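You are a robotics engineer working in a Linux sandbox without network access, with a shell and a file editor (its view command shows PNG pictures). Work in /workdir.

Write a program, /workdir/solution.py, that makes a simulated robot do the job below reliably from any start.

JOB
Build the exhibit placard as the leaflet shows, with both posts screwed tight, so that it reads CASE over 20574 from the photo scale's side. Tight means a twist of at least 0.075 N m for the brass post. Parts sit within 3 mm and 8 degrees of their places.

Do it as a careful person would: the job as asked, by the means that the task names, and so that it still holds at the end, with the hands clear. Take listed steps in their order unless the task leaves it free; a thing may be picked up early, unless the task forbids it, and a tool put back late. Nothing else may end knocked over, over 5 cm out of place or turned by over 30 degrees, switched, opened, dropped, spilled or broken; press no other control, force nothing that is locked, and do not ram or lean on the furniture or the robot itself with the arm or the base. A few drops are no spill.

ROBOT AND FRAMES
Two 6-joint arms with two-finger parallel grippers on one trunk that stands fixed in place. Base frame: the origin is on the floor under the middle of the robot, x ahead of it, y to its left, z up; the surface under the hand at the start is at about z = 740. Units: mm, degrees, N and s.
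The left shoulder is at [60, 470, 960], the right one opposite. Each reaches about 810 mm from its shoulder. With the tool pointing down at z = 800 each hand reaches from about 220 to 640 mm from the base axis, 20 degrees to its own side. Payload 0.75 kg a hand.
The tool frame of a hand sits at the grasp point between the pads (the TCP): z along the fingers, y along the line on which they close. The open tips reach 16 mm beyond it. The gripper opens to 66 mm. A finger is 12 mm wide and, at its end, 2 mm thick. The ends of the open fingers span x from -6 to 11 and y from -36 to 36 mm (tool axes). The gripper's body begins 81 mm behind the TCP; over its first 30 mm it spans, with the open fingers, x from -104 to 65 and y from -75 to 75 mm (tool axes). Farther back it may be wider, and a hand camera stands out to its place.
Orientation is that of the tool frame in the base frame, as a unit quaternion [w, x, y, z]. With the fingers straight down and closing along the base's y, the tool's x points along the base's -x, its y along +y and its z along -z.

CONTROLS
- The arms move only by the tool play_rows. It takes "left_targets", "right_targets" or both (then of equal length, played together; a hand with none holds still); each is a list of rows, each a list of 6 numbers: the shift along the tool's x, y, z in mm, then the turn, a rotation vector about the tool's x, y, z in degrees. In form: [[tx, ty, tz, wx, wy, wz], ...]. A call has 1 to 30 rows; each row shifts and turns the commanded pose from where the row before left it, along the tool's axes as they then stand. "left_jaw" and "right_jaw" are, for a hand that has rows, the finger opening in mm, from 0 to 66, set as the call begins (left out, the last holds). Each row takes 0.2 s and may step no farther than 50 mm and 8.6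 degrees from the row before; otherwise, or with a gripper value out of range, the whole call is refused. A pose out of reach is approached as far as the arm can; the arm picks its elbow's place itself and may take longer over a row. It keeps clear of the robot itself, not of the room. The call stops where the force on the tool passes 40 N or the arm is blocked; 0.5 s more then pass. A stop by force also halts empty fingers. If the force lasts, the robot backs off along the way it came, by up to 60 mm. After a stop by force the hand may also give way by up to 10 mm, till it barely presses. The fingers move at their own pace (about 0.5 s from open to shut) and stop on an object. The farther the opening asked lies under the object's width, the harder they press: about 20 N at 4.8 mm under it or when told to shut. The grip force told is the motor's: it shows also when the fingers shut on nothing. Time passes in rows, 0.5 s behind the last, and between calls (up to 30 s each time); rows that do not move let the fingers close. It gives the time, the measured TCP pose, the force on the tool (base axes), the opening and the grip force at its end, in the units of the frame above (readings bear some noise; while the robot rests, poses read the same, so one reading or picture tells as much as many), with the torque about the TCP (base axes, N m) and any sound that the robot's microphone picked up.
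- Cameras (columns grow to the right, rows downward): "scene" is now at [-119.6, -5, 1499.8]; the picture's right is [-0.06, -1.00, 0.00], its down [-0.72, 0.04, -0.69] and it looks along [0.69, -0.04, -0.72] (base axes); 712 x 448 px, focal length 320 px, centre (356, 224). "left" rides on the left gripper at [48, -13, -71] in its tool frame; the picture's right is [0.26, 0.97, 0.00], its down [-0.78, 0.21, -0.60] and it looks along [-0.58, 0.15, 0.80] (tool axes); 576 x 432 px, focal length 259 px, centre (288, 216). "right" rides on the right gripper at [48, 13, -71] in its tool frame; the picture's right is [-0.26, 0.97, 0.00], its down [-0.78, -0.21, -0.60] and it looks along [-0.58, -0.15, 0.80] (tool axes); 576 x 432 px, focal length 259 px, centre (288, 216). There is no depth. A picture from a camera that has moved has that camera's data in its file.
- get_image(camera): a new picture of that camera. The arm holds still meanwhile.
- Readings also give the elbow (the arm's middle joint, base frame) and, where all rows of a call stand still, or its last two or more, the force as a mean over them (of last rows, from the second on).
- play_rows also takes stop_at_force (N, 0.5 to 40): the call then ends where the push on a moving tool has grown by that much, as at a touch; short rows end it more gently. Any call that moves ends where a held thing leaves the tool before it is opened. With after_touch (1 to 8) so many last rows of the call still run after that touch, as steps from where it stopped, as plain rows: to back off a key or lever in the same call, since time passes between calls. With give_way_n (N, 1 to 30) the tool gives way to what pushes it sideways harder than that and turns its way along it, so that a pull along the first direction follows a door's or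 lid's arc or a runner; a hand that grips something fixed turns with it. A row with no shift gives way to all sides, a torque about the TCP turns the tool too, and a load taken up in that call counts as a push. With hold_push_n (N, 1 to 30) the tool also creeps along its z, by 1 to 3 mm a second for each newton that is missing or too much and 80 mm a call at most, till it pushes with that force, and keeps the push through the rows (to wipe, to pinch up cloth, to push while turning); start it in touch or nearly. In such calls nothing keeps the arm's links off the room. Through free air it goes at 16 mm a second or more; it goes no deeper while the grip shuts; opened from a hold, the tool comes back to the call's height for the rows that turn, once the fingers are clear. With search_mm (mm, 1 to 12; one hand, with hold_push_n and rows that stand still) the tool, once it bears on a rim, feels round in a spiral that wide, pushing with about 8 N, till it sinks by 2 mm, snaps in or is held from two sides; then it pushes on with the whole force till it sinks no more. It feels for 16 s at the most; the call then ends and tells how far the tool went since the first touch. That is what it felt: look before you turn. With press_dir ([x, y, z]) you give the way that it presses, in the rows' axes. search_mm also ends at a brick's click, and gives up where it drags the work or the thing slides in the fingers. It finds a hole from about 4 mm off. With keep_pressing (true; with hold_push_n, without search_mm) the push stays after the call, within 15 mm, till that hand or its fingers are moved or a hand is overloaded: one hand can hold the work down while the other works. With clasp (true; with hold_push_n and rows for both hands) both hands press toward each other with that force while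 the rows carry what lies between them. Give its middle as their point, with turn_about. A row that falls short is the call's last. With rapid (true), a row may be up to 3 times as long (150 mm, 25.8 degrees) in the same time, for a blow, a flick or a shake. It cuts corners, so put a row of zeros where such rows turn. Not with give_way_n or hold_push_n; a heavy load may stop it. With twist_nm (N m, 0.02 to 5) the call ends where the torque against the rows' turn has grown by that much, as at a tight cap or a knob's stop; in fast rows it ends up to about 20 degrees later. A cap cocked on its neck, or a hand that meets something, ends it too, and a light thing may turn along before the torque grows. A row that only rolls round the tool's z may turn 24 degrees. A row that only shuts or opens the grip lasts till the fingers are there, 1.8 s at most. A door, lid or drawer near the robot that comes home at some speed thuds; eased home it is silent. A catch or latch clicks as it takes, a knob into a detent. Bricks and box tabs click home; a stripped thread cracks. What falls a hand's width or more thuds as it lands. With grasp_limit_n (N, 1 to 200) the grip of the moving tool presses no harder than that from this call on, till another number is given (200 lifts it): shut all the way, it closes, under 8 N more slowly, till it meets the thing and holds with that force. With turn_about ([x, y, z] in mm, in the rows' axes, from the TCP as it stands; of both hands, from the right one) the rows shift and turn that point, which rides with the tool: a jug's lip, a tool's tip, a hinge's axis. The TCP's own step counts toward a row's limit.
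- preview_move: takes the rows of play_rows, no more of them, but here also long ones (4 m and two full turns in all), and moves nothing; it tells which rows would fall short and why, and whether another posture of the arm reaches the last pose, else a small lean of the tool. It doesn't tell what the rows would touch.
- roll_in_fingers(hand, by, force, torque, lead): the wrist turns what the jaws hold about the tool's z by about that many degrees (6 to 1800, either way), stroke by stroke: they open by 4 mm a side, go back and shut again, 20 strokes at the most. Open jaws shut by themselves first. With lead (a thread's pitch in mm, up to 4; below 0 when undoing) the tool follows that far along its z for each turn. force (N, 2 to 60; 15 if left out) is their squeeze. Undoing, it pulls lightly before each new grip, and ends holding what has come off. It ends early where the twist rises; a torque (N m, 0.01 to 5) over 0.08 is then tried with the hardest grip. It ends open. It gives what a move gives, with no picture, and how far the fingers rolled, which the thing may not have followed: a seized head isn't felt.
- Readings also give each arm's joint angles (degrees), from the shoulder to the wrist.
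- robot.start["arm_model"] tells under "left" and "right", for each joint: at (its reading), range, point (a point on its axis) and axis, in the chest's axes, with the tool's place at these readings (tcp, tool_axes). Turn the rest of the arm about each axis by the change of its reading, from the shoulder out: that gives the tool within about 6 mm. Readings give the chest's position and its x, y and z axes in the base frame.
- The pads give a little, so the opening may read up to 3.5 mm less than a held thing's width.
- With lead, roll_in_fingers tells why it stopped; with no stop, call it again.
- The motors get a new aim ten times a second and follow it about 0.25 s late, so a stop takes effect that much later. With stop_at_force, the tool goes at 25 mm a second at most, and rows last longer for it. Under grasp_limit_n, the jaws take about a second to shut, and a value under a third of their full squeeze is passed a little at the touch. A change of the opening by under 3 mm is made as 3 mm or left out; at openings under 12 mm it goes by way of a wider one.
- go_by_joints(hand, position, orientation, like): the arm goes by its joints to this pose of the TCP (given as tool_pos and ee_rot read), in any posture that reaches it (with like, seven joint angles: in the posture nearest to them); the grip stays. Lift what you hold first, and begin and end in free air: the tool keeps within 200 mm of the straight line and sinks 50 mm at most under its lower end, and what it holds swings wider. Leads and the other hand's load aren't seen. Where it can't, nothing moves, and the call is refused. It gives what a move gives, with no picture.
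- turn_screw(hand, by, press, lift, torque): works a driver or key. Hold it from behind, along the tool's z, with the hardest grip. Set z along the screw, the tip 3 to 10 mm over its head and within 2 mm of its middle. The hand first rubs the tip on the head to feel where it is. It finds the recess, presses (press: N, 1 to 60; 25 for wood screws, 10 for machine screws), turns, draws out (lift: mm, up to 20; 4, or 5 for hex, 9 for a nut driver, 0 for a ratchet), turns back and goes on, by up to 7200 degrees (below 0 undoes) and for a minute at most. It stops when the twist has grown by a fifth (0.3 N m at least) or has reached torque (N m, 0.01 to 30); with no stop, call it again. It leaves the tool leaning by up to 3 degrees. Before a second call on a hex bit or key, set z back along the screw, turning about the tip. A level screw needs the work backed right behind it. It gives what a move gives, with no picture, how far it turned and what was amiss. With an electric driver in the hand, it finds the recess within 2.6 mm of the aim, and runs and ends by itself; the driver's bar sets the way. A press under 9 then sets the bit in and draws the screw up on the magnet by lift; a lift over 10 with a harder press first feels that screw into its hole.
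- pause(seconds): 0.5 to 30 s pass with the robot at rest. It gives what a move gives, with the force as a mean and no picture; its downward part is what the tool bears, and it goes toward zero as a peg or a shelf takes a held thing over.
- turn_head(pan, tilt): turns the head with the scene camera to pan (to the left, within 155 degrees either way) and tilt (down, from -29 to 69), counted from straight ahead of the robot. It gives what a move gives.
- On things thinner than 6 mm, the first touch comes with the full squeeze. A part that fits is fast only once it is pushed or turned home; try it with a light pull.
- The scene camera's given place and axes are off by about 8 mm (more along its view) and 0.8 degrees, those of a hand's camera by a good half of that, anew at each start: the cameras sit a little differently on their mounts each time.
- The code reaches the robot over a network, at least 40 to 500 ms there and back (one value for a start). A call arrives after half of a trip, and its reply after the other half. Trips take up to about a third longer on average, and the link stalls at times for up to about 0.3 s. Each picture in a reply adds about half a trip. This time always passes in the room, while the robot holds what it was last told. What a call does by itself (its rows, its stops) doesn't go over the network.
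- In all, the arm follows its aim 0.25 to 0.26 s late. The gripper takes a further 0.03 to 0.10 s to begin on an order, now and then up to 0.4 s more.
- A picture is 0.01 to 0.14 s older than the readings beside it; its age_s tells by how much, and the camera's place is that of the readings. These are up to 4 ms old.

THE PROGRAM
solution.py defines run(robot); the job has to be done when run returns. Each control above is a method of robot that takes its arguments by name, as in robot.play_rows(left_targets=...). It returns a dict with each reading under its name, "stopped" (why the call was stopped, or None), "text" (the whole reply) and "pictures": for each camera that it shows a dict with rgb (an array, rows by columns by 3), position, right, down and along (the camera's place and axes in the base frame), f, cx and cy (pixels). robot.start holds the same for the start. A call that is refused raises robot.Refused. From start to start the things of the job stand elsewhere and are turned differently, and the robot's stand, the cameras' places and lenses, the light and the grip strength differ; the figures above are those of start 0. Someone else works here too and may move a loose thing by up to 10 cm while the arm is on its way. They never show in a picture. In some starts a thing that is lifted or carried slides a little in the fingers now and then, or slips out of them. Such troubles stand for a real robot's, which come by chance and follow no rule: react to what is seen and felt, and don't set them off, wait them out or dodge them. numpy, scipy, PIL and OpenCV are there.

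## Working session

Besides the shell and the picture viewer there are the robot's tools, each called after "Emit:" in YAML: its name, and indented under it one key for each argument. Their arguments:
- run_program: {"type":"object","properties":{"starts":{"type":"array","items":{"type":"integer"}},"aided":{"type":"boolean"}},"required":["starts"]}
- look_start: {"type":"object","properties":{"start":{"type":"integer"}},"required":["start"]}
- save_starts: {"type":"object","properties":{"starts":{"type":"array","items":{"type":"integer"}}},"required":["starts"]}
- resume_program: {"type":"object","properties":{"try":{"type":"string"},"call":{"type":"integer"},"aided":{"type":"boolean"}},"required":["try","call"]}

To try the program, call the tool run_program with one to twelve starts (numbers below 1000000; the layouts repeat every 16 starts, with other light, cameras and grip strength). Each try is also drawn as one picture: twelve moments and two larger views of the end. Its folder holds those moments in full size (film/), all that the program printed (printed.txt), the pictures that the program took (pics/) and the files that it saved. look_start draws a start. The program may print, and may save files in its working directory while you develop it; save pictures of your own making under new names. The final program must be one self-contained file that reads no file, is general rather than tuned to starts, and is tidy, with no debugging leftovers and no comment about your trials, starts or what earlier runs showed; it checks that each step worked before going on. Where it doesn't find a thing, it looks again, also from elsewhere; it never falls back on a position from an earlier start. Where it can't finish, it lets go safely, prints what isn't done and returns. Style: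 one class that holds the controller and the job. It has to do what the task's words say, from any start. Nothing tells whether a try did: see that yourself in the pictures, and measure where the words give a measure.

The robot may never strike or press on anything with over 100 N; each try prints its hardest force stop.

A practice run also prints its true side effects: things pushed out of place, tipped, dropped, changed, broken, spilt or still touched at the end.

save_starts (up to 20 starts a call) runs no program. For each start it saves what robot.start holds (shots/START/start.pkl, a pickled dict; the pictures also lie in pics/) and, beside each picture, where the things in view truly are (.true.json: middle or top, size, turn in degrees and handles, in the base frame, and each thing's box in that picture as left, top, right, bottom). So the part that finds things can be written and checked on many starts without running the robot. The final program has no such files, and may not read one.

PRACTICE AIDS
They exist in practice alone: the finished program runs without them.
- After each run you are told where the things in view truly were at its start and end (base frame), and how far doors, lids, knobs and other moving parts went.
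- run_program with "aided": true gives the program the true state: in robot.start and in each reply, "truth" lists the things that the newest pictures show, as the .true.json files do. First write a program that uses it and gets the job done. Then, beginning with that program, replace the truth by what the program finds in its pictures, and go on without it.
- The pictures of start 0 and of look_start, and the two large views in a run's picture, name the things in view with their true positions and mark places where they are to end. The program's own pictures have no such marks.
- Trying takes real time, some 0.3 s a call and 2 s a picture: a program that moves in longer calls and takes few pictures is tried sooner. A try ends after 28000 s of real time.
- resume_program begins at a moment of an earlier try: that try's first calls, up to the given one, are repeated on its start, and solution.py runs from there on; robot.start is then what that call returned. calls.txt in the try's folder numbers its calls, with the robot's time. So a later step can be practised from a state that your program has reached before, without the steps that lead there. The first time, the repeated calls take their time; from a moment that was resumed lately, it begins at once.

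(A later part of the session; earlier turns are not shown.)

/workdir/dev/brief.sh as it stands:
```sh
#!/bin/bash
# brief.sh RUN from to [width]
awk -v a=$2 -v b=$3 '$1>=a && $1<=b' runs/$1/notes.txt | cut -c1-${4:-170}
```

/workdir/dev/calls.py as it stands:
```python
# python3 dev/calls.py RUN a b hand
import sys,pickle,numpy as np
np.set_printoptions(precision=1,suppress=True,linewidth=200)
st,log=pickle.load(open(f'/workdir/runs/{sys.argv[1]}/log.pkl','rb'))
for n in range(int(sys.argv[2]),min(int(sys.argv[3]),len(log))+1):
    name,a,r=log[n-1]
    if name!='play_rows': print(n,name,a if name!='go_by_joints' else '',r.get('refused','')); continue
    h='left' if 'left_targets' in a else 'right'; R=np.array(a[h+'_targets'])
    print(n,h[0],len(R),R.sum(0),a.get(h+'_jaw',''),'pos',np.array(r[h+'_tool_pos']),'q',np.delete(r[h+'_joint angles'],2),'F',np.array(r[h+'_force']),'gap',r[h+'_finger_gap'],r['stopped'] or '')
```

Emit:
run_program:
  starts: [64,65,66,67,68,69,70,71,72,73,74,75]
  aided: true

```text
start 64: the program ran to its end; ended at 2409 s after 1147 calls; force stops 0; side effects: none; picture: runs/025_start64/film.png
truly, at the start (base frame, mm): placard base middle [445.0, -22.0, 754.0], turned -96.0 degrees; number tile middle [310.0, 300.0, 765.0], turned 176.0 degrees; number tile middle [594.0, 287.0, 765.0], turned -42.0 degrees; number tile middle [314.0, 466.0, 765.0], turned 105.0 degrees; number tile middle [318.0, 374.0, 765.0], turned -73.0 degrees; number tile middle [330.0, 169.0, 765.0], turned -6.0 degrees; letter tile middle [443.0, 495.0, 765.0], turned 0.0 degrees; letter tile middle [634.0, 401.0, 765.0], turned 60.0 degrees; letter tile middle [659.0, 241.0, 765.0], turned 106.0 degrees; letter tile middle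 [632.0, 195.0, 765.0], turned -178.0 degrees; letter rail middle [303.0, -11.0, 749.0], turned -103.0 degrees; title bar middle [580.0, -52.0, 758.0], turned -94.0 degrees; photo scale middle [366.0, -392.0, 748.0], turned 109.0 degrees; brass post middle [495.0, -272.0, 812.0], turned -105.0 degrees; brass post middle [479.0, -330.0, 812.0], turned -105.0 degrees; tile block middle [450.0, 315.0, 748.0], turned -90.0 degrees
truly, at the end (base frame, mm): placard base middle [445.0, -22.0, 754.0], turned -96.0 degrees; number tile middle [476.0, 72.0, 777.0], turned -96.0 degrees; number tile middle [471.0, 23.0, 777.0], turned -96.0 degrees; number tile middle [465.0, -25.0, 777.0], turned -96.0 degrees; number tile middle [460.0, -73.0, 777.0], turned -96.0 degrees; number tile middle [455.0, -120.0, 777.0], turned -96.0 degrees; letter tile middle [473.0, 48.0, 837.0], turned -96.0 degrees; letter tile middle [468.0, 0.0, 837.0], turned -96.0 degrees; letter tile middle [464.0, -47.0, 837.0], turned -96.0 degrees; letter tile middle [458.0, -96.0, 837.0], turned -96.0 degrees; letter rail middle [466.0, -24.0, 815.0], turned -96.0 degrees; title bar middle [465.0, -23.0, 884.0], turned -96.0 degrees; photo scale middle [415.0, -18.0, 772.0], turned 84.0 degrees; brass post middle [480.0, 113.0, 822.0], turned 40.0 degrees; brass post middle [450.0, -161.0, 822.0], turned 143.0 degrees; powder jar middle [365.0, -555.0, 763.0], turned -90.0 degrees
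Setback: the post isn't in its place.
Setback: the left arm was stopped on its way.
The placard is built.

start 65: the program ran to its end; ended at 1567 s after 854 calls; force stops 0; side effects: none; picture: runs/025_start65/film.png
truly, at the start (base frame, mm): placard base middle [474.0, 52.0, 754.0], turned -87.0 degrees; number tile middle [308.0, 534.0, 765.0], turned -62.0 degrees; number tile middle [304.0, 402.0, 765.0], turned -69.0 degrees; number tile middle [604.0, 355.0, 765.0], turned 58.0 degrees; number tile middle [307.0, 465.0, 765.0], turned -175.0 degrees; number tile middle [632.0, 12.0, 765.0], turned -100.0 degrees; letter tile middle [613.0, 213.0, 765.0], turned 16.0 degrees; letter tile middle [310.0, 305.0, 765.0], turned 106.0 degrees; letter tile middle [617.0, 273.0, 765.0], turned 8.0 degrees; letter tile middle [290.0, 261.0, 765.0], turned -5.0 degrees; letter rail middle [322.0, 23.0, 749.0], turned -95.0 degrees; title bar middle [565.0, 70.0, 758.0], turned -90.0 degrees; photo scale middle [424.0, -232.0, 748.0], turned -81.0 degrees; brass post middle [634.0, -183.0, 812.0], turned -92.0 degrees; brass post middle [632.0, -243.0, 812.0], turned -92.0 degrees; tile block middle [450.0, 365.0, 748.0], turned -90.0 degrees
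truly, at the end (base frame, mm): placard base middle [471.0, 51.0, 754.0], turned -88.0 degrees; number tile middle [488.0, 148.0, 777.0], turned -88.0 degrees; number tile middle [490.0, 99.0, 777.0], turned -88.0 degrees; number tile middle [492.0, 51.0, 777.0], turned -88.0 degrees; number tile middle [493.0, 4.0, 777.0], turned -88.0 degrees; number tile middle [495.0, -44.0, 777.0], turned -88.0 degrees; letter tile middle [490.0, 124.0, 837.0], turned -88.0 degrees; letter tile middle [492.0, 75.0, 837.0], turned -88.0 degrees; letter tile middle [493.0, 27.0, 837.0], turned -88.0 degrees; letter tile middle [495.0, -21.0, 837.0], turned -88.0 degrees; letter rail middle [492.0, 52.0, 815.0], turned -88.0 degrees; title bar middle [492.0, 52.0, 884.0], turned 92.0 degrees; photo scale middle [442.0, 50.0, 772.0], turned -88.0 degrees; brass post middle [487.0, 189.0, 822.0], turned -16.0 degrees; brass post middle [496.0, -87.0, 822.0], turned -108.0 degrees; powder jar middle [365.0, -505.0, 763.0], turned -90.0 degrees
The placard is built.

start 66: the program ran to its end; ended at 1703 s after 807 calls; force stops 0; side effects: none; picture: runs/025_start66/film.png
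truly, at the start (base frame, mm): placard base middle [445.0, 65.0, 754.0], turned -91.0 degrees; number tile middle [594.0, 108.0, 765.0], turned -163.0 degrees; number tile middle [601.0, 478.0, 765.0], turned -16.0 degrees; number tile middle [276.0, 171.0, 765.0], turned 44.0 degrees; number tile middle [495.0, 511.0, 765.0], turned -161.0 degrees; number tile middle [606.0, 24.0, 765.0], turned -68.0 degrees; letter tile middle [638.0, 213.0, 765.0], turned -166.0 degrees; letter tile middle [289.0, 380.0, 765.0], turned 108.0 degrees; letter tile middle [293.0, 253.0, 765.0], turned 137.0 degrees; letter tile middle [573.0, 283.0, 765.0], turned 133.0 degrees; letter rail middle [350.0, 91.0, 749.0], turned -88.0 degrees; title bar middle [574.0, -262.0, 758.0], turned -96.0 degrees; photo scale middle [329.0, -257.0, 748.0], turned -59.0 degrees; brass post middle [484.0, -211.0, 812.0], turned -76.0 degrees; brass post middle [498.0, -269.0, 812.0], turned -76.0 degrees; tile block middle [450.0, 365.0, 748.0], turned -90.0 degrees
truly, at the end (base frame, mm): placard base middle [445.0, 65.0, 754.0], turned -91.0 degrees; number tile middle [468.0, 160.0, 777.0], turned -91.0 degrees; number tile middle [467.0, 112.0, 777.0], turned -91.0 degrees; number tile middle [465.0, 64.0, 777.0], turned -91.0 degrees; number tile middle [464.0, 17.0, 777.0], turned -92.0 degrees; number tile middle [463.0, -32.0, 777.0], turned -91.0 degrees; letter tile middle [467.0, 137.0, 837.0], turned -91.0 degrees; letter tile middle [467.0, 88.0, 837.0], turned -91.0 degrees; letter tile middle [466.0, 40.0, 837.0], turned -91.0 degrees; letter tile middle [465.0, -7.0, 837.0], turned -91.0 degrees; letter rail middle [466.0, 65.0, 815.0], turned -91.0 degrees; title bar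 middle [464.0, 65.0, 884.0], turned -91.0 degrees; photo scale middle [416.0, 65.0, 772.0], turned -92.0 degrees; brass post middle [468.0, 203.0, 822.0], turned -2.0 degrees; brass post middle [461.0, -73.0, 822.0], turned -106.0 degrees; powder jar middle [365.0, -505.0, 763.0], turned -90.0 degrees
Setback: the number is not where it was.
The placard is built.

start 67: the program ran to its end; ended at 1781 s after 925 calls; force stops 0; side effects: none; picture: runs/025_start67/film.png
truly, at the start (base frame, mm): placard base middle [439.0, -28.0, 754.0], turned -89.0 degrees; number tile middle [305.0, 178.0, 765.0], turned -119.0 degrees; number tile middle [397.0, 407.0, 765.0], turned -119.0 degrees; number tile middle [636.0, -131.0, 765.0], turned -71.0 degrees; number tile middle [671.0, 202.0, 765.0], turned 141.0 degrees; number tile middle [633.0, 85.0, 765.0], turned 160.0 degrees; letter tile middle [534.0, -103.0, 765.0], turned 107.0 degrees; letter tile middle [318.0, 333.0, 765.0], turned -24.0 degrees; letter tile middle [589.0, 288.0, 765.0], turned 141.0 degrees; letter tile middle [579.0, 211.0, 765.0], turned 158.0 degrees; letter rail middle [310.0, -50.0, 749.0], turned -104.0 degrees; title bar middle [581.0, -40.0, 758.0], turned 89.0 degrees; photo scale middle [462.0, -386.0, 748.0], turned 109.0 degrees; brass post middle [602.0, -285.0, 812.0], turned -64.0 degrees; brass post middle [628.0, -339.0, 812.0], turned -64.0 degrees; swab carton middle [395.0, 640.0, 750.0], turned -6.0 degrees
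truly, at the end (base frame, mm): placard base middle [436.0, -26.0, 754.0], turned -88.0 degrees; number tile middle [454.0, 71.0, 777.0], turned -88.0 degrees; number tile middle [455.0, 22.0, 777.0], turned -88.0 degrees; number tile middle [456.0, -25.0, 777.0], turned -88.0 degrees; number tile middle [458.0, -73.0, 777.0], turned -88.0 degrees; number tile middle [459.0, -121.0, 777.0], turned -88.0 degrees; letter tile middle [455.0, 47.0, 837.0], turned -88.0 degrees; letter tile middle [457.0, 0.0, 837.0], turned -88.0 degrees; letter tile middle [458.0, -48.0, 837.0], turned -88.0 degrees; letter tile middle [459.0, -96.0, 837.0], turned -88.0 degrees; letter rail middle [457.0, -25.0, 815.0], turned -88.0 degrees; title bar middle [456.0, -24.0, 884.0], turned 92.0 degrees; photo scale middle [407.0, -26.0, 772.0], turned 92.0 degrees; brass post middle [452.0, 113.0, 822.0], turned 21.0 degrees; brass post middle [460.0, -163.0, 822.0], turned -72.0 degrees; powder jar middle [365.0, -605.0, 763.0], turned -90.0 degrees
Setback: the number is not where it was.
The placard is built.

start 68: the program ran to its end; ended at 1899 s after 891 calls; force stops 0; side effects: none; picture: runs/025_start68/film.png
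truly, at the start (base frame, mm): placard base middle [527.0, 56.0, 754.0], turned -92.0 degrees; number tile middle [566.0, 374.0, 765.0], turned -155.0 degrees; number tile middle [387.0, 80.0, 765.0], turned 60.0 degrees; number tile middle [419.0, 145.0, 765.0], turned -34.0 degrees; number tile middle [429.0, 195.0, 765.0], turned -47.0 degrees; number tile middle [560.0, 281.0, 765.0], turned -160.0 degrees; letter tile middle [320.0, 317.0, 765.0], turned -134.0 degrees; letter tile middle [499.0, 530.0, 765.0], turned 13.0 degrees; letter tile middle [306.0, 376.0, 765.0], turned -66.0 degrees; letter tile middle [706.0, 328.0, 765.0], turned -62.0 degrees; letter rail middle [337.0, 47.0, 749.0], turned -89.0 degrees; title bar middle [631.0, 130.0, 758.0], turned -90.0 degrees; photo scale middle [317.0, -236.0, 748.0], turned -73.0 degrees; brass post middle [468.0, -231.0, 812.0], turned -84.0 degrees; brass post middle [474.0, -291.0, 812.0], turned -84.0 degrees; post block middle [473.0, -262.0, 758.0], turned -84.0 degrees
truly, at the end (base frame, mm): placard base middle [526.0, 47.0, 754.0], turned -92.0 degrees; number tile middle [550.0, 142.0, 777.0], turned -93.0 degrees; number tile middle [549.0, 94.0, 777.0], turned -92.0 degrees; number tile middle [546.0, 46.0, 777.0], turned -93.0 degrees; number tile middle [429.0, 195.0, 765.0], turned -47.0 degrees; number tile middle [543.0, -49.0, 777.0], turned -93.0 degrees; letter tile middle [320.0, 317.0, 765.0], turned -134.0 degrees; letter tile middle [499.0, 530.0, 765.0], turned 13.0 degrees; letter tile middle [306.0, 376.0, 765.0], turned -66.0 degrees; letter tile middle [706.0, 328.0, 765.0], turned -62.0 degrees; letter rail middle [337.0, 47.0, 749.0], turned -89.0 degrees; title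 bar middle [252.0, 60.0, 758.0], turned 92.0 degrees; photo scale middle [317.0, -236.0, 748.0], turned -73.0 degrees; brass post middle [552.0, 184.0, 822.0], turned -114.0 degrees; brass post middle [541.0, -91.0, 822.0], turned -143.0 degrees; powder jar middle [365.0, -505.0, 763.0], turned -90.0 degrees
Setback: the fingers missed the post.
Setback: no grip on the number can be reached.
n(seen)>7: raise KeyError('enough')
                                        ^^^^^^^^^^^^^^^^^^^^^^^^
KeyError: 'enough'

start 69: the program ran to its end; ended at 1763 s after 849 calls; force stops 0; side effects: none; picture: runs/025_start69/film.png
truly, at the start (base frame, mm): placard base middle [454.0, 48.0, 754.0], turned -90.0 degrees; number tile middle [339.0, 449.0, 765.0], turned 61.0 degrees; number tile middle [490.0, 530.0, 765.0], turned 154.0 degrees; number tile middle [284.0, 183.0, 765.0], turned 143.0 degrees; number tile middle [644.0, 331.0, 765.0], turned 100.0 degrees; number tile middle [589.0, 293.0, 765.0], turned -53.0 degrees; letter tile middle [735.0, 340.0, 765.0], turned 66.0 degrees; letter tile middle [330.0, 334.0, 765.0], turned 60.0 degrees; letter tile middle [409.0, 522.0, 765.0], turned 164.0 degrees; letter tile middle [374.0, 163.0, 765.0], turned -89.0 degrees; letter rail middle [340.0, 70.0, 749.0], turned -90.0 degrees; title bar middle [569.0, 62.0, 758.0], turned -100.0 degrees; photo scale middle [314.0, -245.0, 748.0], turned -96.0 degrees; brass post middle [587.0, -166.0, 812.0], turned -74.0 degrees; brass post middle [604.0, -224.0, 812.0], turned -74.0 degrees; post block middle [597.0, -196.0, 758.0], turned -74.0 degrees
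truly, at the end (base frame, mm): placard base middle [454.0, 48.0, 754.0], turned -90.0 degrees; number tile middle [474.0, 144.0, 777.0], turned -91.0 degrees; number tile middle [474.0, 96.0, 777.0], turned -90.0 degrees; number tile middle [473.0, 47.0, 777.0], turned -91.0 degrees; number tile middle [474.0, -1.0, 777.0], turned -91.0 degrees; number tile middle [473.0, -49.0, 777.0], turned -90.0 degrees; letter tile middle [476.0, 119.0, 837.0], turned -90.0 degrees; letter tile middle [475.0, 72.0, 837.0], turned -90.0 degrees; letter tile middle [475.0, 23.0, 837.0], turned -90.0 degrees; letter tile middle [475.0, -25.0, 837.0], turned -90.0 degrees; letter rail middle [475.0, 47.0, 815.0], turned -90.0 degrees; title bar middle [474.0, 47.0, 884.0], turned -90.0 degrees; photo scale middle [424.0, 47.0, 772.0], turned -90.0 degrees; brass post middle [475.0, 186.0, 822.0], turned -2.0 degrees; brass post middle [473.0, -90.0, 822.0], turned -96.0 degrees; powder jar middle [365.0, -505.0, 763.0], turned -90.0 degrees
The placard is built.

start 70: the program ran to its end; ended at 1529 s after 820 calls; force stops 0; side effects: none; picture: runs/025_start70/film.png
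truly, at the start (base frame, mm): placard base middle [443.0, -56.0, 754.0], turned -84.0 degrees; number tile middle [316.0, 337.0, 765.0], turned 150.0 degrees; number tile middle [292.0, 286.0, 765.0], turned 103.0 degrees; number tile middle [371.0, 414.0, 765.0], turned -9.0 degrees; number tile middle [613.0, 378.0, 765.0], turned -18.0 degrees; number tile middle [433.0, 407.0, 765.0], turned 63.0 degrees; letter tile middle [339.0, 152.0, 765.0], turned 4.0 degrees; letter tile middle [287.0, 228.0, 765.0], turned -134.0 degrees; letter tile middle [303.0, 413.0, 765.0], turned 69.0 degrees; letter tile middle [691.0, 320.0, 765.0], turned 90.0 degrees; letter rail middle [299.0, -38.0, 749.0], turned -95.0 degrees; title bar middle [606.0, -189.0, 758.0], turned 103.0 degrees; photo scale middle [280.0, -351.0, 748.0], turned 98.0 degrees; brass post middle [406.0, -330.0, 812.0], turned -77.0 degrees; brass post middle [420.0, -389.0, 812.0], turned -77.0 degrees; tile block middle [450.0, 265.0, 748.0], turned -90.0 degrees
truly, at the end (base frame, mm): placard base middle [443.0, -56.0, 754.0], turned -84.0 degrees; number tile middle [453.0, 42.0, 777.0], turned -84.0 degrees; number tile middle [458.0, -6.0, 777.0], turned -84.0 degrees; number tile middle [463.0, -53.0, 777.0], turned -84.0 degrees; number tile middle [468.0, -101.0, 777.0], turned -84.0 degrees; number tile middle [472.0, -149.0, 777.0], turned -84.0 degrees; letter tile middle [457.0, 18.0, 837.0], turned -84.0 degrees; letter tile middle [462.0, -30.0, 837.0], turned -84.0 degrees; letter tile middle [467.0, -78.0, 837.0], turned -84.0 degrees; letter tile middle [471.0, -125.0, 837.0], turned -84.0 degrees; letter rail middle [464.0, -53.0, 815.0], turned -84.0 degrees; title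 bar middle [463.0, -53.0, 884.0], turned 96.0 degrees; photo scale middle [414.0, -60.0, 772.0], turned 96.0 degrees; brass post middle [448.0, 83.0, 822.0], turned -5.0 degrees; brass post middle [477.0, -191.0, 822.0], turned -88.0 degrees; powder jar middle [365.0, -605.0, 763.0], turned -90.0 degrees
The placard is built.

start 71: the program ran to its end; ended at 1769 s after 801 calls; force stops 0; side effects: none; picture: runs/025_start71/film.png
truly, at the start (base frame, mm): placard base middle [448.0, -9.0, 754.0], turned -94.0 degrees; number tile middle [298.0, 255.0, 765.0], turned -172.0 degrees; number tile middle [596.0, 233.0, 765.0], turned 149.0 degrees; number tile middle [629.0, 370.0, 765.0], turned -73.0 degrees; number tile middle [299.0, 351.0, 765.0], turned -132.0 degrees; number tile middle [618.0, 149.0, 765.0], turned 159.0 degrees; letter tile middle [498.0, 416.0, 765.0], turned 36.0 degrees; letter tile middle [572.0, 293.0, 765.0], turned -49.0 degrees; letter tile middle [297.0, 192.0, 765.0], turned 167.0 degrees; letter tile middle [628.0, 65.0, 765.0], turned 83.0 degrees; letter rail middle [292.0, -18.0, 749.0], turned -99.0 degrees; title bar middle [559.0, -10.0, 758.0], turned -91.0 degrees; photo scale middle [323.0, -325.0, 748.0], turned 120.0 degrees; brass post middle [445.0, -335.0, 812.0], turned -57.0 degrees; brass post middle [478.0, -385.0, 812.0], turned -57.0 degrees; tile block middle [450.0, 265.0, 748.0], turned -90.0 degrees
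truly, at the end (base frame, mm): placard base middle [448.0, -8.0, 754.0], turned -94.0 degrees; number tile middle [475.0, 87.0, 777.0], turned -94.0 degrees; number tile middle [472.0, 38.0, 777.0], turned -94.0 degrees; number tile middle [468.0, -10.0, 777.0], turned -94.0 degrees; number tile middle [465.0, -58.0, 777.0], turned -94.0 degrees; number tile middle [462.0, -105.0, 777.0], turned -94.0 degrees; letter tile middle [474.0, 62.0, 837.0], turned -93.0 degrees; letter tile middle [471.0, 14.0, 837.0], turned -94.0 degrees; letter tile middle [468.0, -34.0, 837.0], turned -94.0 degrees; letter tile middle [464.0, -80.0, 837.0], turned -94.0 degrees; letter rail middle [469.0, -9.0, 815.0], turned -94.0 degrees; title bar middle [468.0, -9.0, 884.0], turned -94.0 degrees; photo scale middle [419.0, -7.0, 772.0], turned 86.0 degrees; brass post middle [478.0, 128.0, 822.0], turned 24.0 degrees; brass post middle [458.0, -147.0, 822.0], turned -37.0 degrees; powder jar middle [365.0, -605.0, 763.0], turned -90.0 degrees
The placard is built.

start 72: the program ran to its end; ended at 1453 s after 786 calls; force stops 0; side effects: none; picture: runs/025_start72/film.png
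truly, at the start (base frame, mm): placard base middle [418.0, 63.0, 754.0], turned -81.0 degrees; number tile middle [318.0, 456.0, 765.0], turned 128.0 degrees; number tile middle [563.0, 141.0, 765.0], turned -23.0 degrees; number tile middle [591.0, 332.0, 765.0], turned -155.0 degrees; number tile middle [291.0, 268.0, 765.0], turned -101.0 degrees; number tile middle [320.0, 330.0, 765.0], turned -92.0 degrees; letter tile middle [671.0, 406.0, 765.0], turned 177.0 degrees; letter tile middle [580.0, 387.0, 765.0], turned -139.0 degrees; letter tile middle [497.0, 501.0, 765.0], turned 24.0 degrees; letter tile middle [613.0, 216.0, 765.0], turned -177.0 degrees; letter rail middle [290.0, -44.0, 749.0], turned -92.0 degrees; title bar middle [613.0, -69.0, 758.0], turned -88.0 degrees; photo scale middle [401.0, -314.0, 748.0], turned -84.0 degrees; brass post middle [502.0, -220.0, 812.0], turned -100.0 degrees; brass post middle [492.0, -280.0, 812.0], turned -100.0 degrees; tile block middle [450.0, 365.0, 748.0], turned -90.0 degrees
truly, at the end (base frame, mm): placard base middle [418.0, 63.0, 754.0], turned -81.0 degrees; number tile middle [423.0, 161.0, 777.0], turned -81.0 degrees; number tile middle [431.0, 114.0, 777.0], turned -81.0 degrees; number tile middle [438.0, 66.0, 777.0], turned -81.0 degrees; number tile middle [446.0, 18.0, 777.0], turned -81.0 degrees; number tile middle [453.0, -30.0, 777.0], turned -81.0 degrees; letter tile middle [428.0, 136.0, 837.0], turned -81.0 degrees; letter tile middle [436.0, 88.0, 837.0], turned -81.0 degrees; letter tile middle [443.0, 41.0, 837.0], turned -81.0 degrees; letter tile middle [450.0, -7.0, 837.0], turned -81.0 degrees; letter rail middle [439.0, 65.0, 815.0], turned -81.0 degrees; title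 bar middle [439.0, 66.0, 884.0], turned -81.0 degrees; photo scale middle [390.0, 59.0, 772.0], turned -81.0 degrees; brass post middle [417.0, 202.0, 822.0], turned -101.0 degrees; brass post middle [459.0, -71.0, 822.0], turned -123.0 degrees; powder jar middle [365.0, -505.0, 763.0], turned -90.0 degrees
The placard is built.

start 73: the program ran to its end; ended at 1753 s after 784 calls; force stops 0; side effects: none; picture: runs/025_start73/film.png
truly, at the start (base frame, mm): placard base middle [459.0, -38.0, 754.0], turned -89.0 degrees; number tile middle [587.0, 369.0, 765.0], turned -116.0 degrees; number tile middle [388.0, 207.0, 772.0], turned -90.0 degrees; number tile middle [638.0, 302.0, 765.0], turned -43.0 degrees; number tile middle [331.0, 163.0, 765.0], turned -158.0 degrees; number tile middle [567.0, 179.0, 765.0], turned -15.0 degrees; letter tile middle [443.0, 441.0, 765.0], turned -96.0 degrees; letter tile middle [318.0, 334.0, 765.0], turned -158.0 degrees; letter tile middle [300.0, 94.0, 765.0], turned 156.0 degrees; letter tile middle [315.0, 245.0, 765.0], turned 159.0 degrees; letter rail middle [307.0, -120.0, 749.0], turned -79.0 degrees; title bar middle [615.0, -53.0, 758.0], turned 88.0 degrees; photo scale middle [398.0, -326.0, 748.0], turned -83.0 degrees; brass post middle [569.0, -314.0, 812.0], turned -57.0 degrees; brass post middle [601.0, -364.0, 812.0], turned -57.0 degrees; tile block middle [450.0, 265.0, 748.0], turned -90.0 degrees
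truly, at the end (base frame, mm): placard base middle [459.0, -38.0, 754.0], turned -88.0 degrees; number tile middle [477.0, 58.0, 777.0], turned -89.0 degrees; number tile middle [478.0, 11.0, 777.0], turned -88.0 degrees; number tile middle [479.0, -39.0, 777.0], turned -88.0 degrees; number tile middle [480.0, -85.0, 777.0], turned -89.0 degrees; number tile middle [481.0, -133.0, 777.0], turned -89.0 degrees; letter tile middle [443.0, 441.0, 765.0], turned -96.0 degrees; letter tile middle [318.0, 334.0, 765.0], turned -158.0 degrees; letter tile middle [300.0, 94.0, 765.0], turned 156.0 degrees; letter tile middle [315.0, 245.0, 765.0], turned 159.0 degrees; letter rail middle [307.0, -120.0, 749.0], turned -79.0 degrees; title bar middle [615.0, -53.0, 758.0], turned 88.0 degrees; photo scale middle [398.0, -326.0, 748.0], turned -83.0 degrees; brass post middle [475.0, 100.0, 822.0], turned 7.0 degrees; brass post middle [482.0, -176.0, 822.0], turned -81.0 degrees; powder jar middle [365.0, -605.0, 763.0], turned -90.0 degrees
Setback: the post has slipped out.
Setback: no grip on the post can be reached.
Setback: no grip on the rail can be reached.
n(seen)>7: raise KeyError('enough')
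                                        ^^^^^^^^^^^^^^^^^^^^^^^^
KeyError: 'enough'

start 74: the program ran to its end; ended at 2866 s after 1415 calls; force stops 3, the hardest at 40 N; side effects: none; picture: runs/025_start74/film.png
truly, at the start (base frame, mm): placard base middle [496.0, 85.0, 754.0], turned -88.0 degrees; number tile middle [354.0, 235.0, 765.0], turned -158.0 degrees; number tile middle [638.0, 422.0, 765.0], turned 15.0 degrees; number tile middle [305.0, 417.0, 765.0], turned -33.0 degrees; number tile middle [577.0, 322.0, 765.0], turned -38.0 degrees; number tile middle [578.0, 441.0, 765.0], turned 105.0 degrees; letter tile middle [294.0, 243.0, 765.0], turned 153.0 degrees; letter tile middle [633.0, 327.0, 765.0], turned -98.0 degrees; letter tile middle [628.0, 234.0, 765.0], turned -21.0 degrees; letter tile middle [608.0, 79.0, 765.0], turned 81.0 degrees; letter rail middle [374.0, -3.0, 749.0], turned -92.0 degrees; title bar middle [637.0, -137.0, 758.0], turned -86.0 degrees; photo scale middle [400.0, -270.0, 748.0], turned -135.0 degrees; brass post middle [530.0, -144.0, 812.0], turned -86.0 degrees; brass post middle [535.0, -204.0, 812.0], turned -86.0 degrees; tile block middle [450.0, 365.0, 748.0], turned -90.0 degrees
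truly, at the end (base frame, mm): placard base middle [469.0, 147.0, 754.0], turned -79.0 degrees; number tile middle [470.0, 246.0, 777.0], turned -79.0 degrees; number tile middle [479.0, 198.0, 777.0], turned -79.0 degrees; number tile middle [489.0, 150.0, 777.0], turned -79.0 degrees; number tile middle [498.0, 103.0, 777.0], turned -79.0 degrees; number tile middle [506.0, 57.0, 777.0], turned -78.0 degrees; letter tile middle [480.0, 221.0, 838.0], turned -79.0 degrees; letter tile middle [505.0, 79.0, 838.0], turned -79.0 degrees; letter rail middle [489.0, 150.0, 816.0], turned -79.0 degrees; title bar middle [470.0, 148.0, 865.0], turned -87.0 degrees; photo scale middle [400.0, -270.0, 748.0], turned -135.0 degrees; brass post middle [463.0, 286.0, 822.0], turned -120.0 degrees; brass post middle [514.0, 15.0, 822.0], turned -49.0 degrees; powder brush middle [545.0, -538.0, 813.0], turned -90.0 degrees; post block middle [534.0, -175.0, 758.0], turned -85.0 degrees; magnetic wand middle [545.0, -590.0, 797.0], turned -90.0 degrees
Setback: the fingers missed the post.
Setback: the title is caught on something.
Setback: the left arm was stopped on its way.
Setback: the title has slipped out.
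Setback: the title can't be found.
Setback: the base can't be found.
n(seen)>7: raise KeyError('enough')
                                        ^^^^^^^^^^^^^^^^^^^^^^^^
KeyError: 'enough'

start 75: the program ran to its end; ended at 1713 s after 858 calls; force stops 0; side effects: none; picture: runs/025_start75/film.png
truly, at the start (base frame, mm): placard base middle [436.0, 19.0, 754.0], turned -92.0 degrees; number tile middle [575.0, 259.0, 765.0], turned 129.0 degrees; number tile middle [690.0, 399.0, 765.0], turned -74.0 degrees; number tile middle [616.0, 69.0, 765.0], turned -38.0 degrees; number tile middle [471.0, 498.0, 765.0], turned -39.0 degrees; number tile middle [329.0, 222.0, 765.0], turned 38.0 degrees; letter tile middle [715.0, 279.0, 765.0], turned 124.0 degrees; letter tile middle [288.0, 171.0, 765.0], turned -134.0 degrees; letter tile middle [641.0, 142.0, 765.0], turned -120.0 degrees; letter tile middle [318.0, 287.0, 765.0], turned -73.0 degrees; letter rail middle [340.0, 20.0, 749.0], turned -90.0 degrees; title bar middle [556.0, 33.0, 758.0], turned 84.0 degrees; photo scale middle [417.0, -314.0, 748.0], turned 51.0 degrees; brass post middle [547.0, -232.0, 812.0], turned -78.0 degrees; brass post middle [559.0, -291.0, 812.0], turned -78.0 degrees; post block middle [555.0, -262.0, 758.0], turned -78.0 degrees
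truly, at the end (base frame, mm): placard base middle [435.0, 19.0, 754.0], turned -92.0 degrees; number tile middle [458.0, 115.0, 777.0], turned -92.0 degrees; number tile middle [456.0, 67.0, 777.0], turned -92.0 degrees; number tile middle [456.0, 18.0, 777.0], turned -92.0 degrees; number tile middle [454.0, -30.0, 777.0], turned -92.0 degrees; number tile middle [453.0, -78.0, 777.0], turned -92.0 degrees; letter tile middle [459.0, 89.0, 837.0], turned -92.0 degrees; letter tile middle [457.0, 42.0, 837.0], turned -92.0 degrees; letter tile middle [456.0, -6.0, 837.0], turned -92.0 degrees; letter tile middle [454.0, -54.0, 837.0], turned -91.0 degrees; letter rail middle [456.0, 18.0, 815.0], turned -92.0 degrees; title bar middle [455.0, 18.0, 884.0], turned 88.0 degrees; photo scale middle [406.0, 21.0, 772.0], turned 88.0 degrees; brass post middle [459.0, 157.0, 822.0], turned -18.0 degrees; brass post middle [451.0, -119.0, 822.0], turned -77.0 degrees; powder jar middle [365.0, -555.0, 763.0], turned -90.0 degrees
Setback: the right arm was stopped on its way.
The placard is built.
```

```bash
cd /workdir; grep -E "PLAN|PRINT|SCREWED|PUT" runs/025_start68/notes.txt | cut -c1-150; grep -E "WIND" runs/025_start68/notes.txt | cut -c1-130 | head -50
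```

```text
52 PLAN title 2 left w 22 pad [-22.   0.  25.] lean 21 off 12 take 7.4 give inf station [259.  59. 740.] 91 0
70 PLAN post 7 right w 11 pad [  0.   0. 118.] lean -50 off 0 take 2.3 give inf station [288. -13. 948.] 62 0
81 PLAN post 7 left w 16 pad [ 0.  0. 45.] lean -40 off 0 take 2.9 give 0.8 
117 PUT post [ -1.16   0.21  -1.95   0.18  -0.27 164.79]
220 SCREWED 1440.0 0.150
220 PLAN post 6 right w 16 pad [ 0.  0. 45.] lean -30 off 0 take 1.7 give 0.5 
255 PUT post [  1.14  -0.35  -1.36  -0.07   0.06 150.49]
487 PRINT Setback: the fingers missed the post.
660 PRINT Setback: the fingers missed the post.
726 SCREWED 1590.0 0.110
726 PLAN number 13 left w 40 pad [-0. -1. 40.] lean 15 off 0 take 2.0 give 2.1 
756 PUT number [ 0.29  0.24  0.   -0.06  0.13  0.11]
756 PLAN number 15 left w 12 pad [ 0.  0. 38.] lean -30 off 13 take 3.3 give 2.3 
784 PUT number [-0.11  0.09  0.37 -0.21  0.19 -0.42]
784 PLAN number 12 left w 12 pad [ 0.  0. 38.] lean -0 off 0 take 0.0 give inf station [387. 119. 740.] -88 0
801 PLAN number 12 right w 12 pad [ 9.  0. 43.] lean -60 off 0 take 3.2 give 3.9 
833 PUT number [-0.4   0.51  0.29  0.6   0.04 -0.17]
833 PLAN number 14 left w 12 pad [ 0.  0. 38.] lean -0 off 0 take 0.0 give inf station [417.  62. 740.] 12 0
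854 PLAN number 14 left w 12 pad [-9.  0. 43.] lean -60 off 26 take 7.2 give 3.9 
888 PUT number [ 0.96  0.75 -0.28  0.7  -0.23 -0.49]
888 PRINT Setback: no grip on the number can be reached.
890 PRINT Setback: no grip on the number can be reached.
891 PRINT Setback: no grip on the number can be reached.
    h=super().plan(part,seat,*a,**k); s.say('PLAN',part.kind,part.number,h.arm.hand,'w',h.width,'pad',apply(h.grip,PAD).round(),'lean %.0f off %.0f'%(
136 WIND left n 41 320 0.08 before [(-115.0, 760.0)] [([527.0, 56.0], -92.0)]
145 WIND left n 41 320 0.04 before [(-72.0, 759.0)] [([527.0, 56.0], -92.0)]
154 WIND left n 41 320 0.06 before [(-33.0, 758.0)] [([527.0, 56.0], -92.0)]
164 WIND left n 41 320 0.05 before [(7.0, 757.0)] [([527.0, 56.0], -92.0)]
171 WIND left n 41 160 None before [(48.0, 757.0)] [([527.0, 56.0], -92.0)]
181 WIND left n 11 40 0.03 before [(-102.0, 756.0)] [([527.0, 56.0], -92.0)]
199 WIND left n 11 40 0.18 before [(-102.0, 756.0)] [([527.0, 56.0], -92.0)]
209 WIND left n 11 40 0.1 before [(-114.0, 756.0)] [([527.0, 56.0], -92.0)]
219 WIND left n 11 40 0.2 before [(-114.0, 756.0)] [([527.0, 56.0], -92.0)]
267 WIND right n 10 72 0.05 before [(-127.0, 760.0)] [([527.0, 56.0], -92.0)]
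274 WIND right n 10 72 0.09 before [(161.0, 760.0)] [([527.0, 56.0], -92.0)]
281 WIND right n 10 72 0.08 before [(88.0, 760.0)] [([527.0, 56.0], -92.0)]
289 WIND right n 10 72 0.09 before [(16.0, 760.0)] [([527.0, 56.0], -92.0)]
299 WIND right n 10 72 0.06 before [(-54.0, 759.0)] [([527.0, 56.0], -92.0)]
307 WIND right n 10 72 0.11 before [(-125.0, 759.0)] [([527.0, 56.0], -92.0)]
317 WIND right n 10 72 0.08 before [(163.0, 759.0)] [([526.0, 55.0], -92.0)]
327 WIND right n 10 72 0.03 before [(90.0, 759.0)] [([526.0, 55.0], -92.0)]
335 WIND right n 10 72 0.06 before [(17.0, 759.0)] [([526.0, 55.0], -92.0)]
342 WIND right n 10 72 0.08 before [(-53.0, 758.0)] [([525.0, 55.0], -93.0)]
350 WIND right n 10 72 0.07 before [(-123.0, 758.0)] [([525.0, 55.0], -93.0)]
357 WIND right n 10 72 0.05 before [(165.0, 758.0)] [([525.0, 55.0], -93.0)]
367 WIND right n 10 72 0.04 before [(93.0, 758.0)] [([525.0, 55.0], -93.0)]
375 WIND right n 10 72 0.07 before [(20.0, 758.0)] [([525.0, 55.0], -93.0)]
382 WIND right n 10 72 0.1 before [(-52.0, 757.0)] [([525.0, 55.0], -93.0)]
390 WIND right n 10 72 0.11 before [(-124.0, 757.0)] [([524.0, 55.0], -93.0)]
398 WIND right n 10 72 0.1 before [(166.0, 757.0)] [([524.0, 55.0], -93.0)]
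405 WIND right n 10 72 0.08 before [(95.0, 757.0)] [([524.0, 55.0], -93.0)]
415 WIND right n 10 72 0.11 before [(21.0, 757.0)] [([524.0, 55.0], -93.0)]
422 WIND right n 10 72 0.11 before [(-51.0, 756.0)] [([524.0, 55.0], -93.0)]
432 WIND right n 10 16 None before [(-122.0, 756.0)] [([524.0, 55.0], -93.0)]
443 WIND right n 11 40 0.07 before [(-132.0, 756.0)] [([524.0, 55.0], -93.0)]
506 WIND right n 12 8 None before [(-131.0, 756.0)] [([525.0, 54.0], -93.0)]
515 WIND right n 11 40 0.04 before [(-137.0, 756.0)] [([525.0, 54.0], -93.0)]
523 WIND right n 11 40 0.09 before [(-137.0, 756.0)] [([525.0, 54.0], -93.0)]
532 WIND right n 11 40 0.06 before [(-138.0, 756.0)] [([523.0, 53.0], -94.0)]
542 WIND right n 11 40 0.09 before [(-144.0, 756.0)] [([523.0, 52.0], -94.0)]
583 WIND right n 11 40 0.12 before [(-145.0, 756.0)] [([521.0, 51.0], -94.0)]
617 WIND right n 11 40 0.02 before [(-143.0, 756.0)] [([523.0, 50.0], -94.0)]
680 WIND right n 10 8 None before [(-142.0, 756.0)] [([527.0, 48.0], -92.0)]
689 WIND right n 11 40 0.03 before [(-142.0, 756.0)] [([527.0, 48.0], -92.0)]
704 WIND right n 11 40 0.14 before [(-142.0, 756.0)] [([527.0, 48.0], -92.0)]
714 WIND right n 11 40 0.13 before [(-142.0, 756.0)] [([527.0, 48.0], -92.0)]
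725 WIND right n 11 40 0.2 before [(-143.0, 756.0)] [([526.0, 47.0], -92.0)]
```

```bash
cd /workdir; dev/brief.sh 025_start68 443 488 190 | grep -v "track r base" | head -20; python3 dev/calls.py 025_start68 443 466 | cut -c1-150
```

```text
443 WIND right n 11 40 0.07 before [(-132.0, 756.0)] [([524.0, 55.0], -93.0)]
487 PRINT Setback: the fingers missed the post.
487 >> recover t=1082
443 r 12 [  4.1  -3.2  11.6  -6.9   1.6 -39.3]  pos [539.6 -80.2 820. ] q [ 36.6  61.2  35.9   8.1  74.9 -35.8] F [-8.8 -7.   0.2] gap 30.2 
444 get_image {'camera': 'right'} 
445 r 2 [ -4.   -1.1 -14.5   0.7  -1.   -0.2]  pos [541.2 -81.3 820.4] q [ 36.4  60.7  36.9   8.3  73.9 -36.2] F [10.   6.9 -2. ] gap 30.2 
446 r 2 [ 6.7  8.5 20.6 -1.5  2.  -0.3]  pos [537.5 -83.7 815. ] q [ 36.4  61.2  36.7   8.3  75.  -36.2] F [-8.2 -7.1  2.7] gap 30.2 
447 r 2 [-10.6  -2.2 -22.    1.5  -2.2  -0.4]  pos [540.5 -81.6 819.7] q [ 36.4  61.2  35.9   8.3  75.  -36.3] F [ 1.1  0.7 -2.4] gap 30.2 
448 r 2 [-2.3  0.5 -3.3  0.2 -0.4 -0.2]  pos [542.  -77.7 826.2] q [ 36.5  60.6  35.8   8.4  74.4 -36.3] F [ 8.7  6.2 -1.8] gap 30.2 
449 r 3 [12.1 -3.  18.9 -0.7  1.8  0.6]  pos [541.7 -78.7 823.4] q [ 36.6  60.6  36.4   8.2  73.9 -36.3] F [2.2 2.5 1.8] gap 30.2 
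450 r 2 [ 2.5  0.7  1.8 -0.4  0.6  0.1]  pos [540.1 -80.9 819.3] q [ 36.6  60.8  36.7   7.9  74.3 -36.3] F [3.3 2.4 2.2] gap 30.2 
451 r 2 [-0.   0.5 -0.1 -0.3 -0.1  0.8]  pos [539.2 -80.5 818.5] q [ 36.5  60.8  36.8   8.2  74.3 -36.3] F [2.4 1.6 0.9] gap 30.2 
452 r 2 [ -9.4  -1.3 -13.9   1.1  -1.6  -0.7]  pos [542.  -78.2 826.3] q [ 36.5  60.8  35.4   8.3  74.8 -36. ] F [-6.2 -4.6 -0.5] gap 30.2 
453 r 4 [0. 0. 0. 0. 0. 0.] 0.0 pos [540.3 -76.7 826.7] q [ 36.7  60.8  35.4   8.5  75.  -36. ] F [-5.8 -3.6 -0.2] gap 10.6 
454 r 3 [0. 0. 0. 0. 0. 0.] 30.0 pos [541.3 -77.4 827.1] q [ 36.7  60.9  35.2   8.2  75.  -36. ] F [-6.3 -4.3 -0.9] gap 30.5 
455 get_image {'camera': 'right'} 
456 r 3 [ 5.4 -1.   3.2 -0.4  0.7  0.1]  pos [541.2 -80.5 822.8] q [ 36.4  60.9  35.9   8.3  74.8 -36.3] F [5.6 4.7 0.4] gap 30.5 
457 r 2 [-3.2  4.2  0.7 -0.  -0.1 -0.5]  pos [540.8 -80.7 822.8] q [ 36.4  60.9  35.9   8.3  74.9 -36.3] F [-2.1 -1.  -0.5] gap 30.5 
458 r 2 [-0.5 -0.7  0.1  0.3 -0.1 -0.1]  pos [541.6 -81.4 823. ] q [ 36.4  60.9  35.9   8.   74.9 -36.3] F [-2.3 -2.4 -0.3] gap 30.5 
459 r 2 [-1.   1.1  0.  -0.2 -0.2  0. ]  pos [540.  -79.7 823.2] q [ 36.6  60.9  35.8   8.1  75.  -36.1] F [-5.5 -5.4 -0.1] gap 30.5 
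460 r 2 [ 3.2 -5.2 -0.7  0.1  0.   0.4]  pos [540.  -79.3 823.5] q [ 36.6  60.9  35.8   8.2  75.  -36.2] F [-1.7 -2.  -0.8] gap 30.5 
461 r 2 [ 0.5 -0.9 -0.2 -0.  -0.   0.1]  pos [542.2 -79.5 823.3] q [ 36.5  60.9  35.9   8.2  74.3 -36.2] F [ 1.9  2.1 -0.5] gap 30.5 
462 r 2 [-0.2 -0.1 -0.   0.  -0.  -0. ]  pos [542.4 -79.6 822.8] q [ 36.5  60.9  36.    8.2  74.2 -36.2] F [7.  5.1 0.4] gap 30.5 
463 r 2 [-7.6 -1.4 -7.2  0.8 -1.1 -0.2]  pos [547.4 -75.7 835.9] q [ 36.4  60.9  33.7   8.2  75.1 -36.2] F [-8.2 -5.8 -0.2] gap 30.5 
464 r 4 [0. 0. 0. 0. 0. 0.] 0.0 pos [543.  -71.1 836.3] q [ 37.   60.9  33.5   8.3  75.4 -36.2] F [-7.8 -4.4  1. ] gap 6.2 
465 r 3 [0. 0. 0. 0. 0. 0.] 30.0 pos [546.  -74.  836.2] q [ 36.7  60.9  33.5   8.2  75.2 -36.1] F [-2.1 -0.7  0.7] gap 30.4 
466 get_image {'camera': 'right'} 
```

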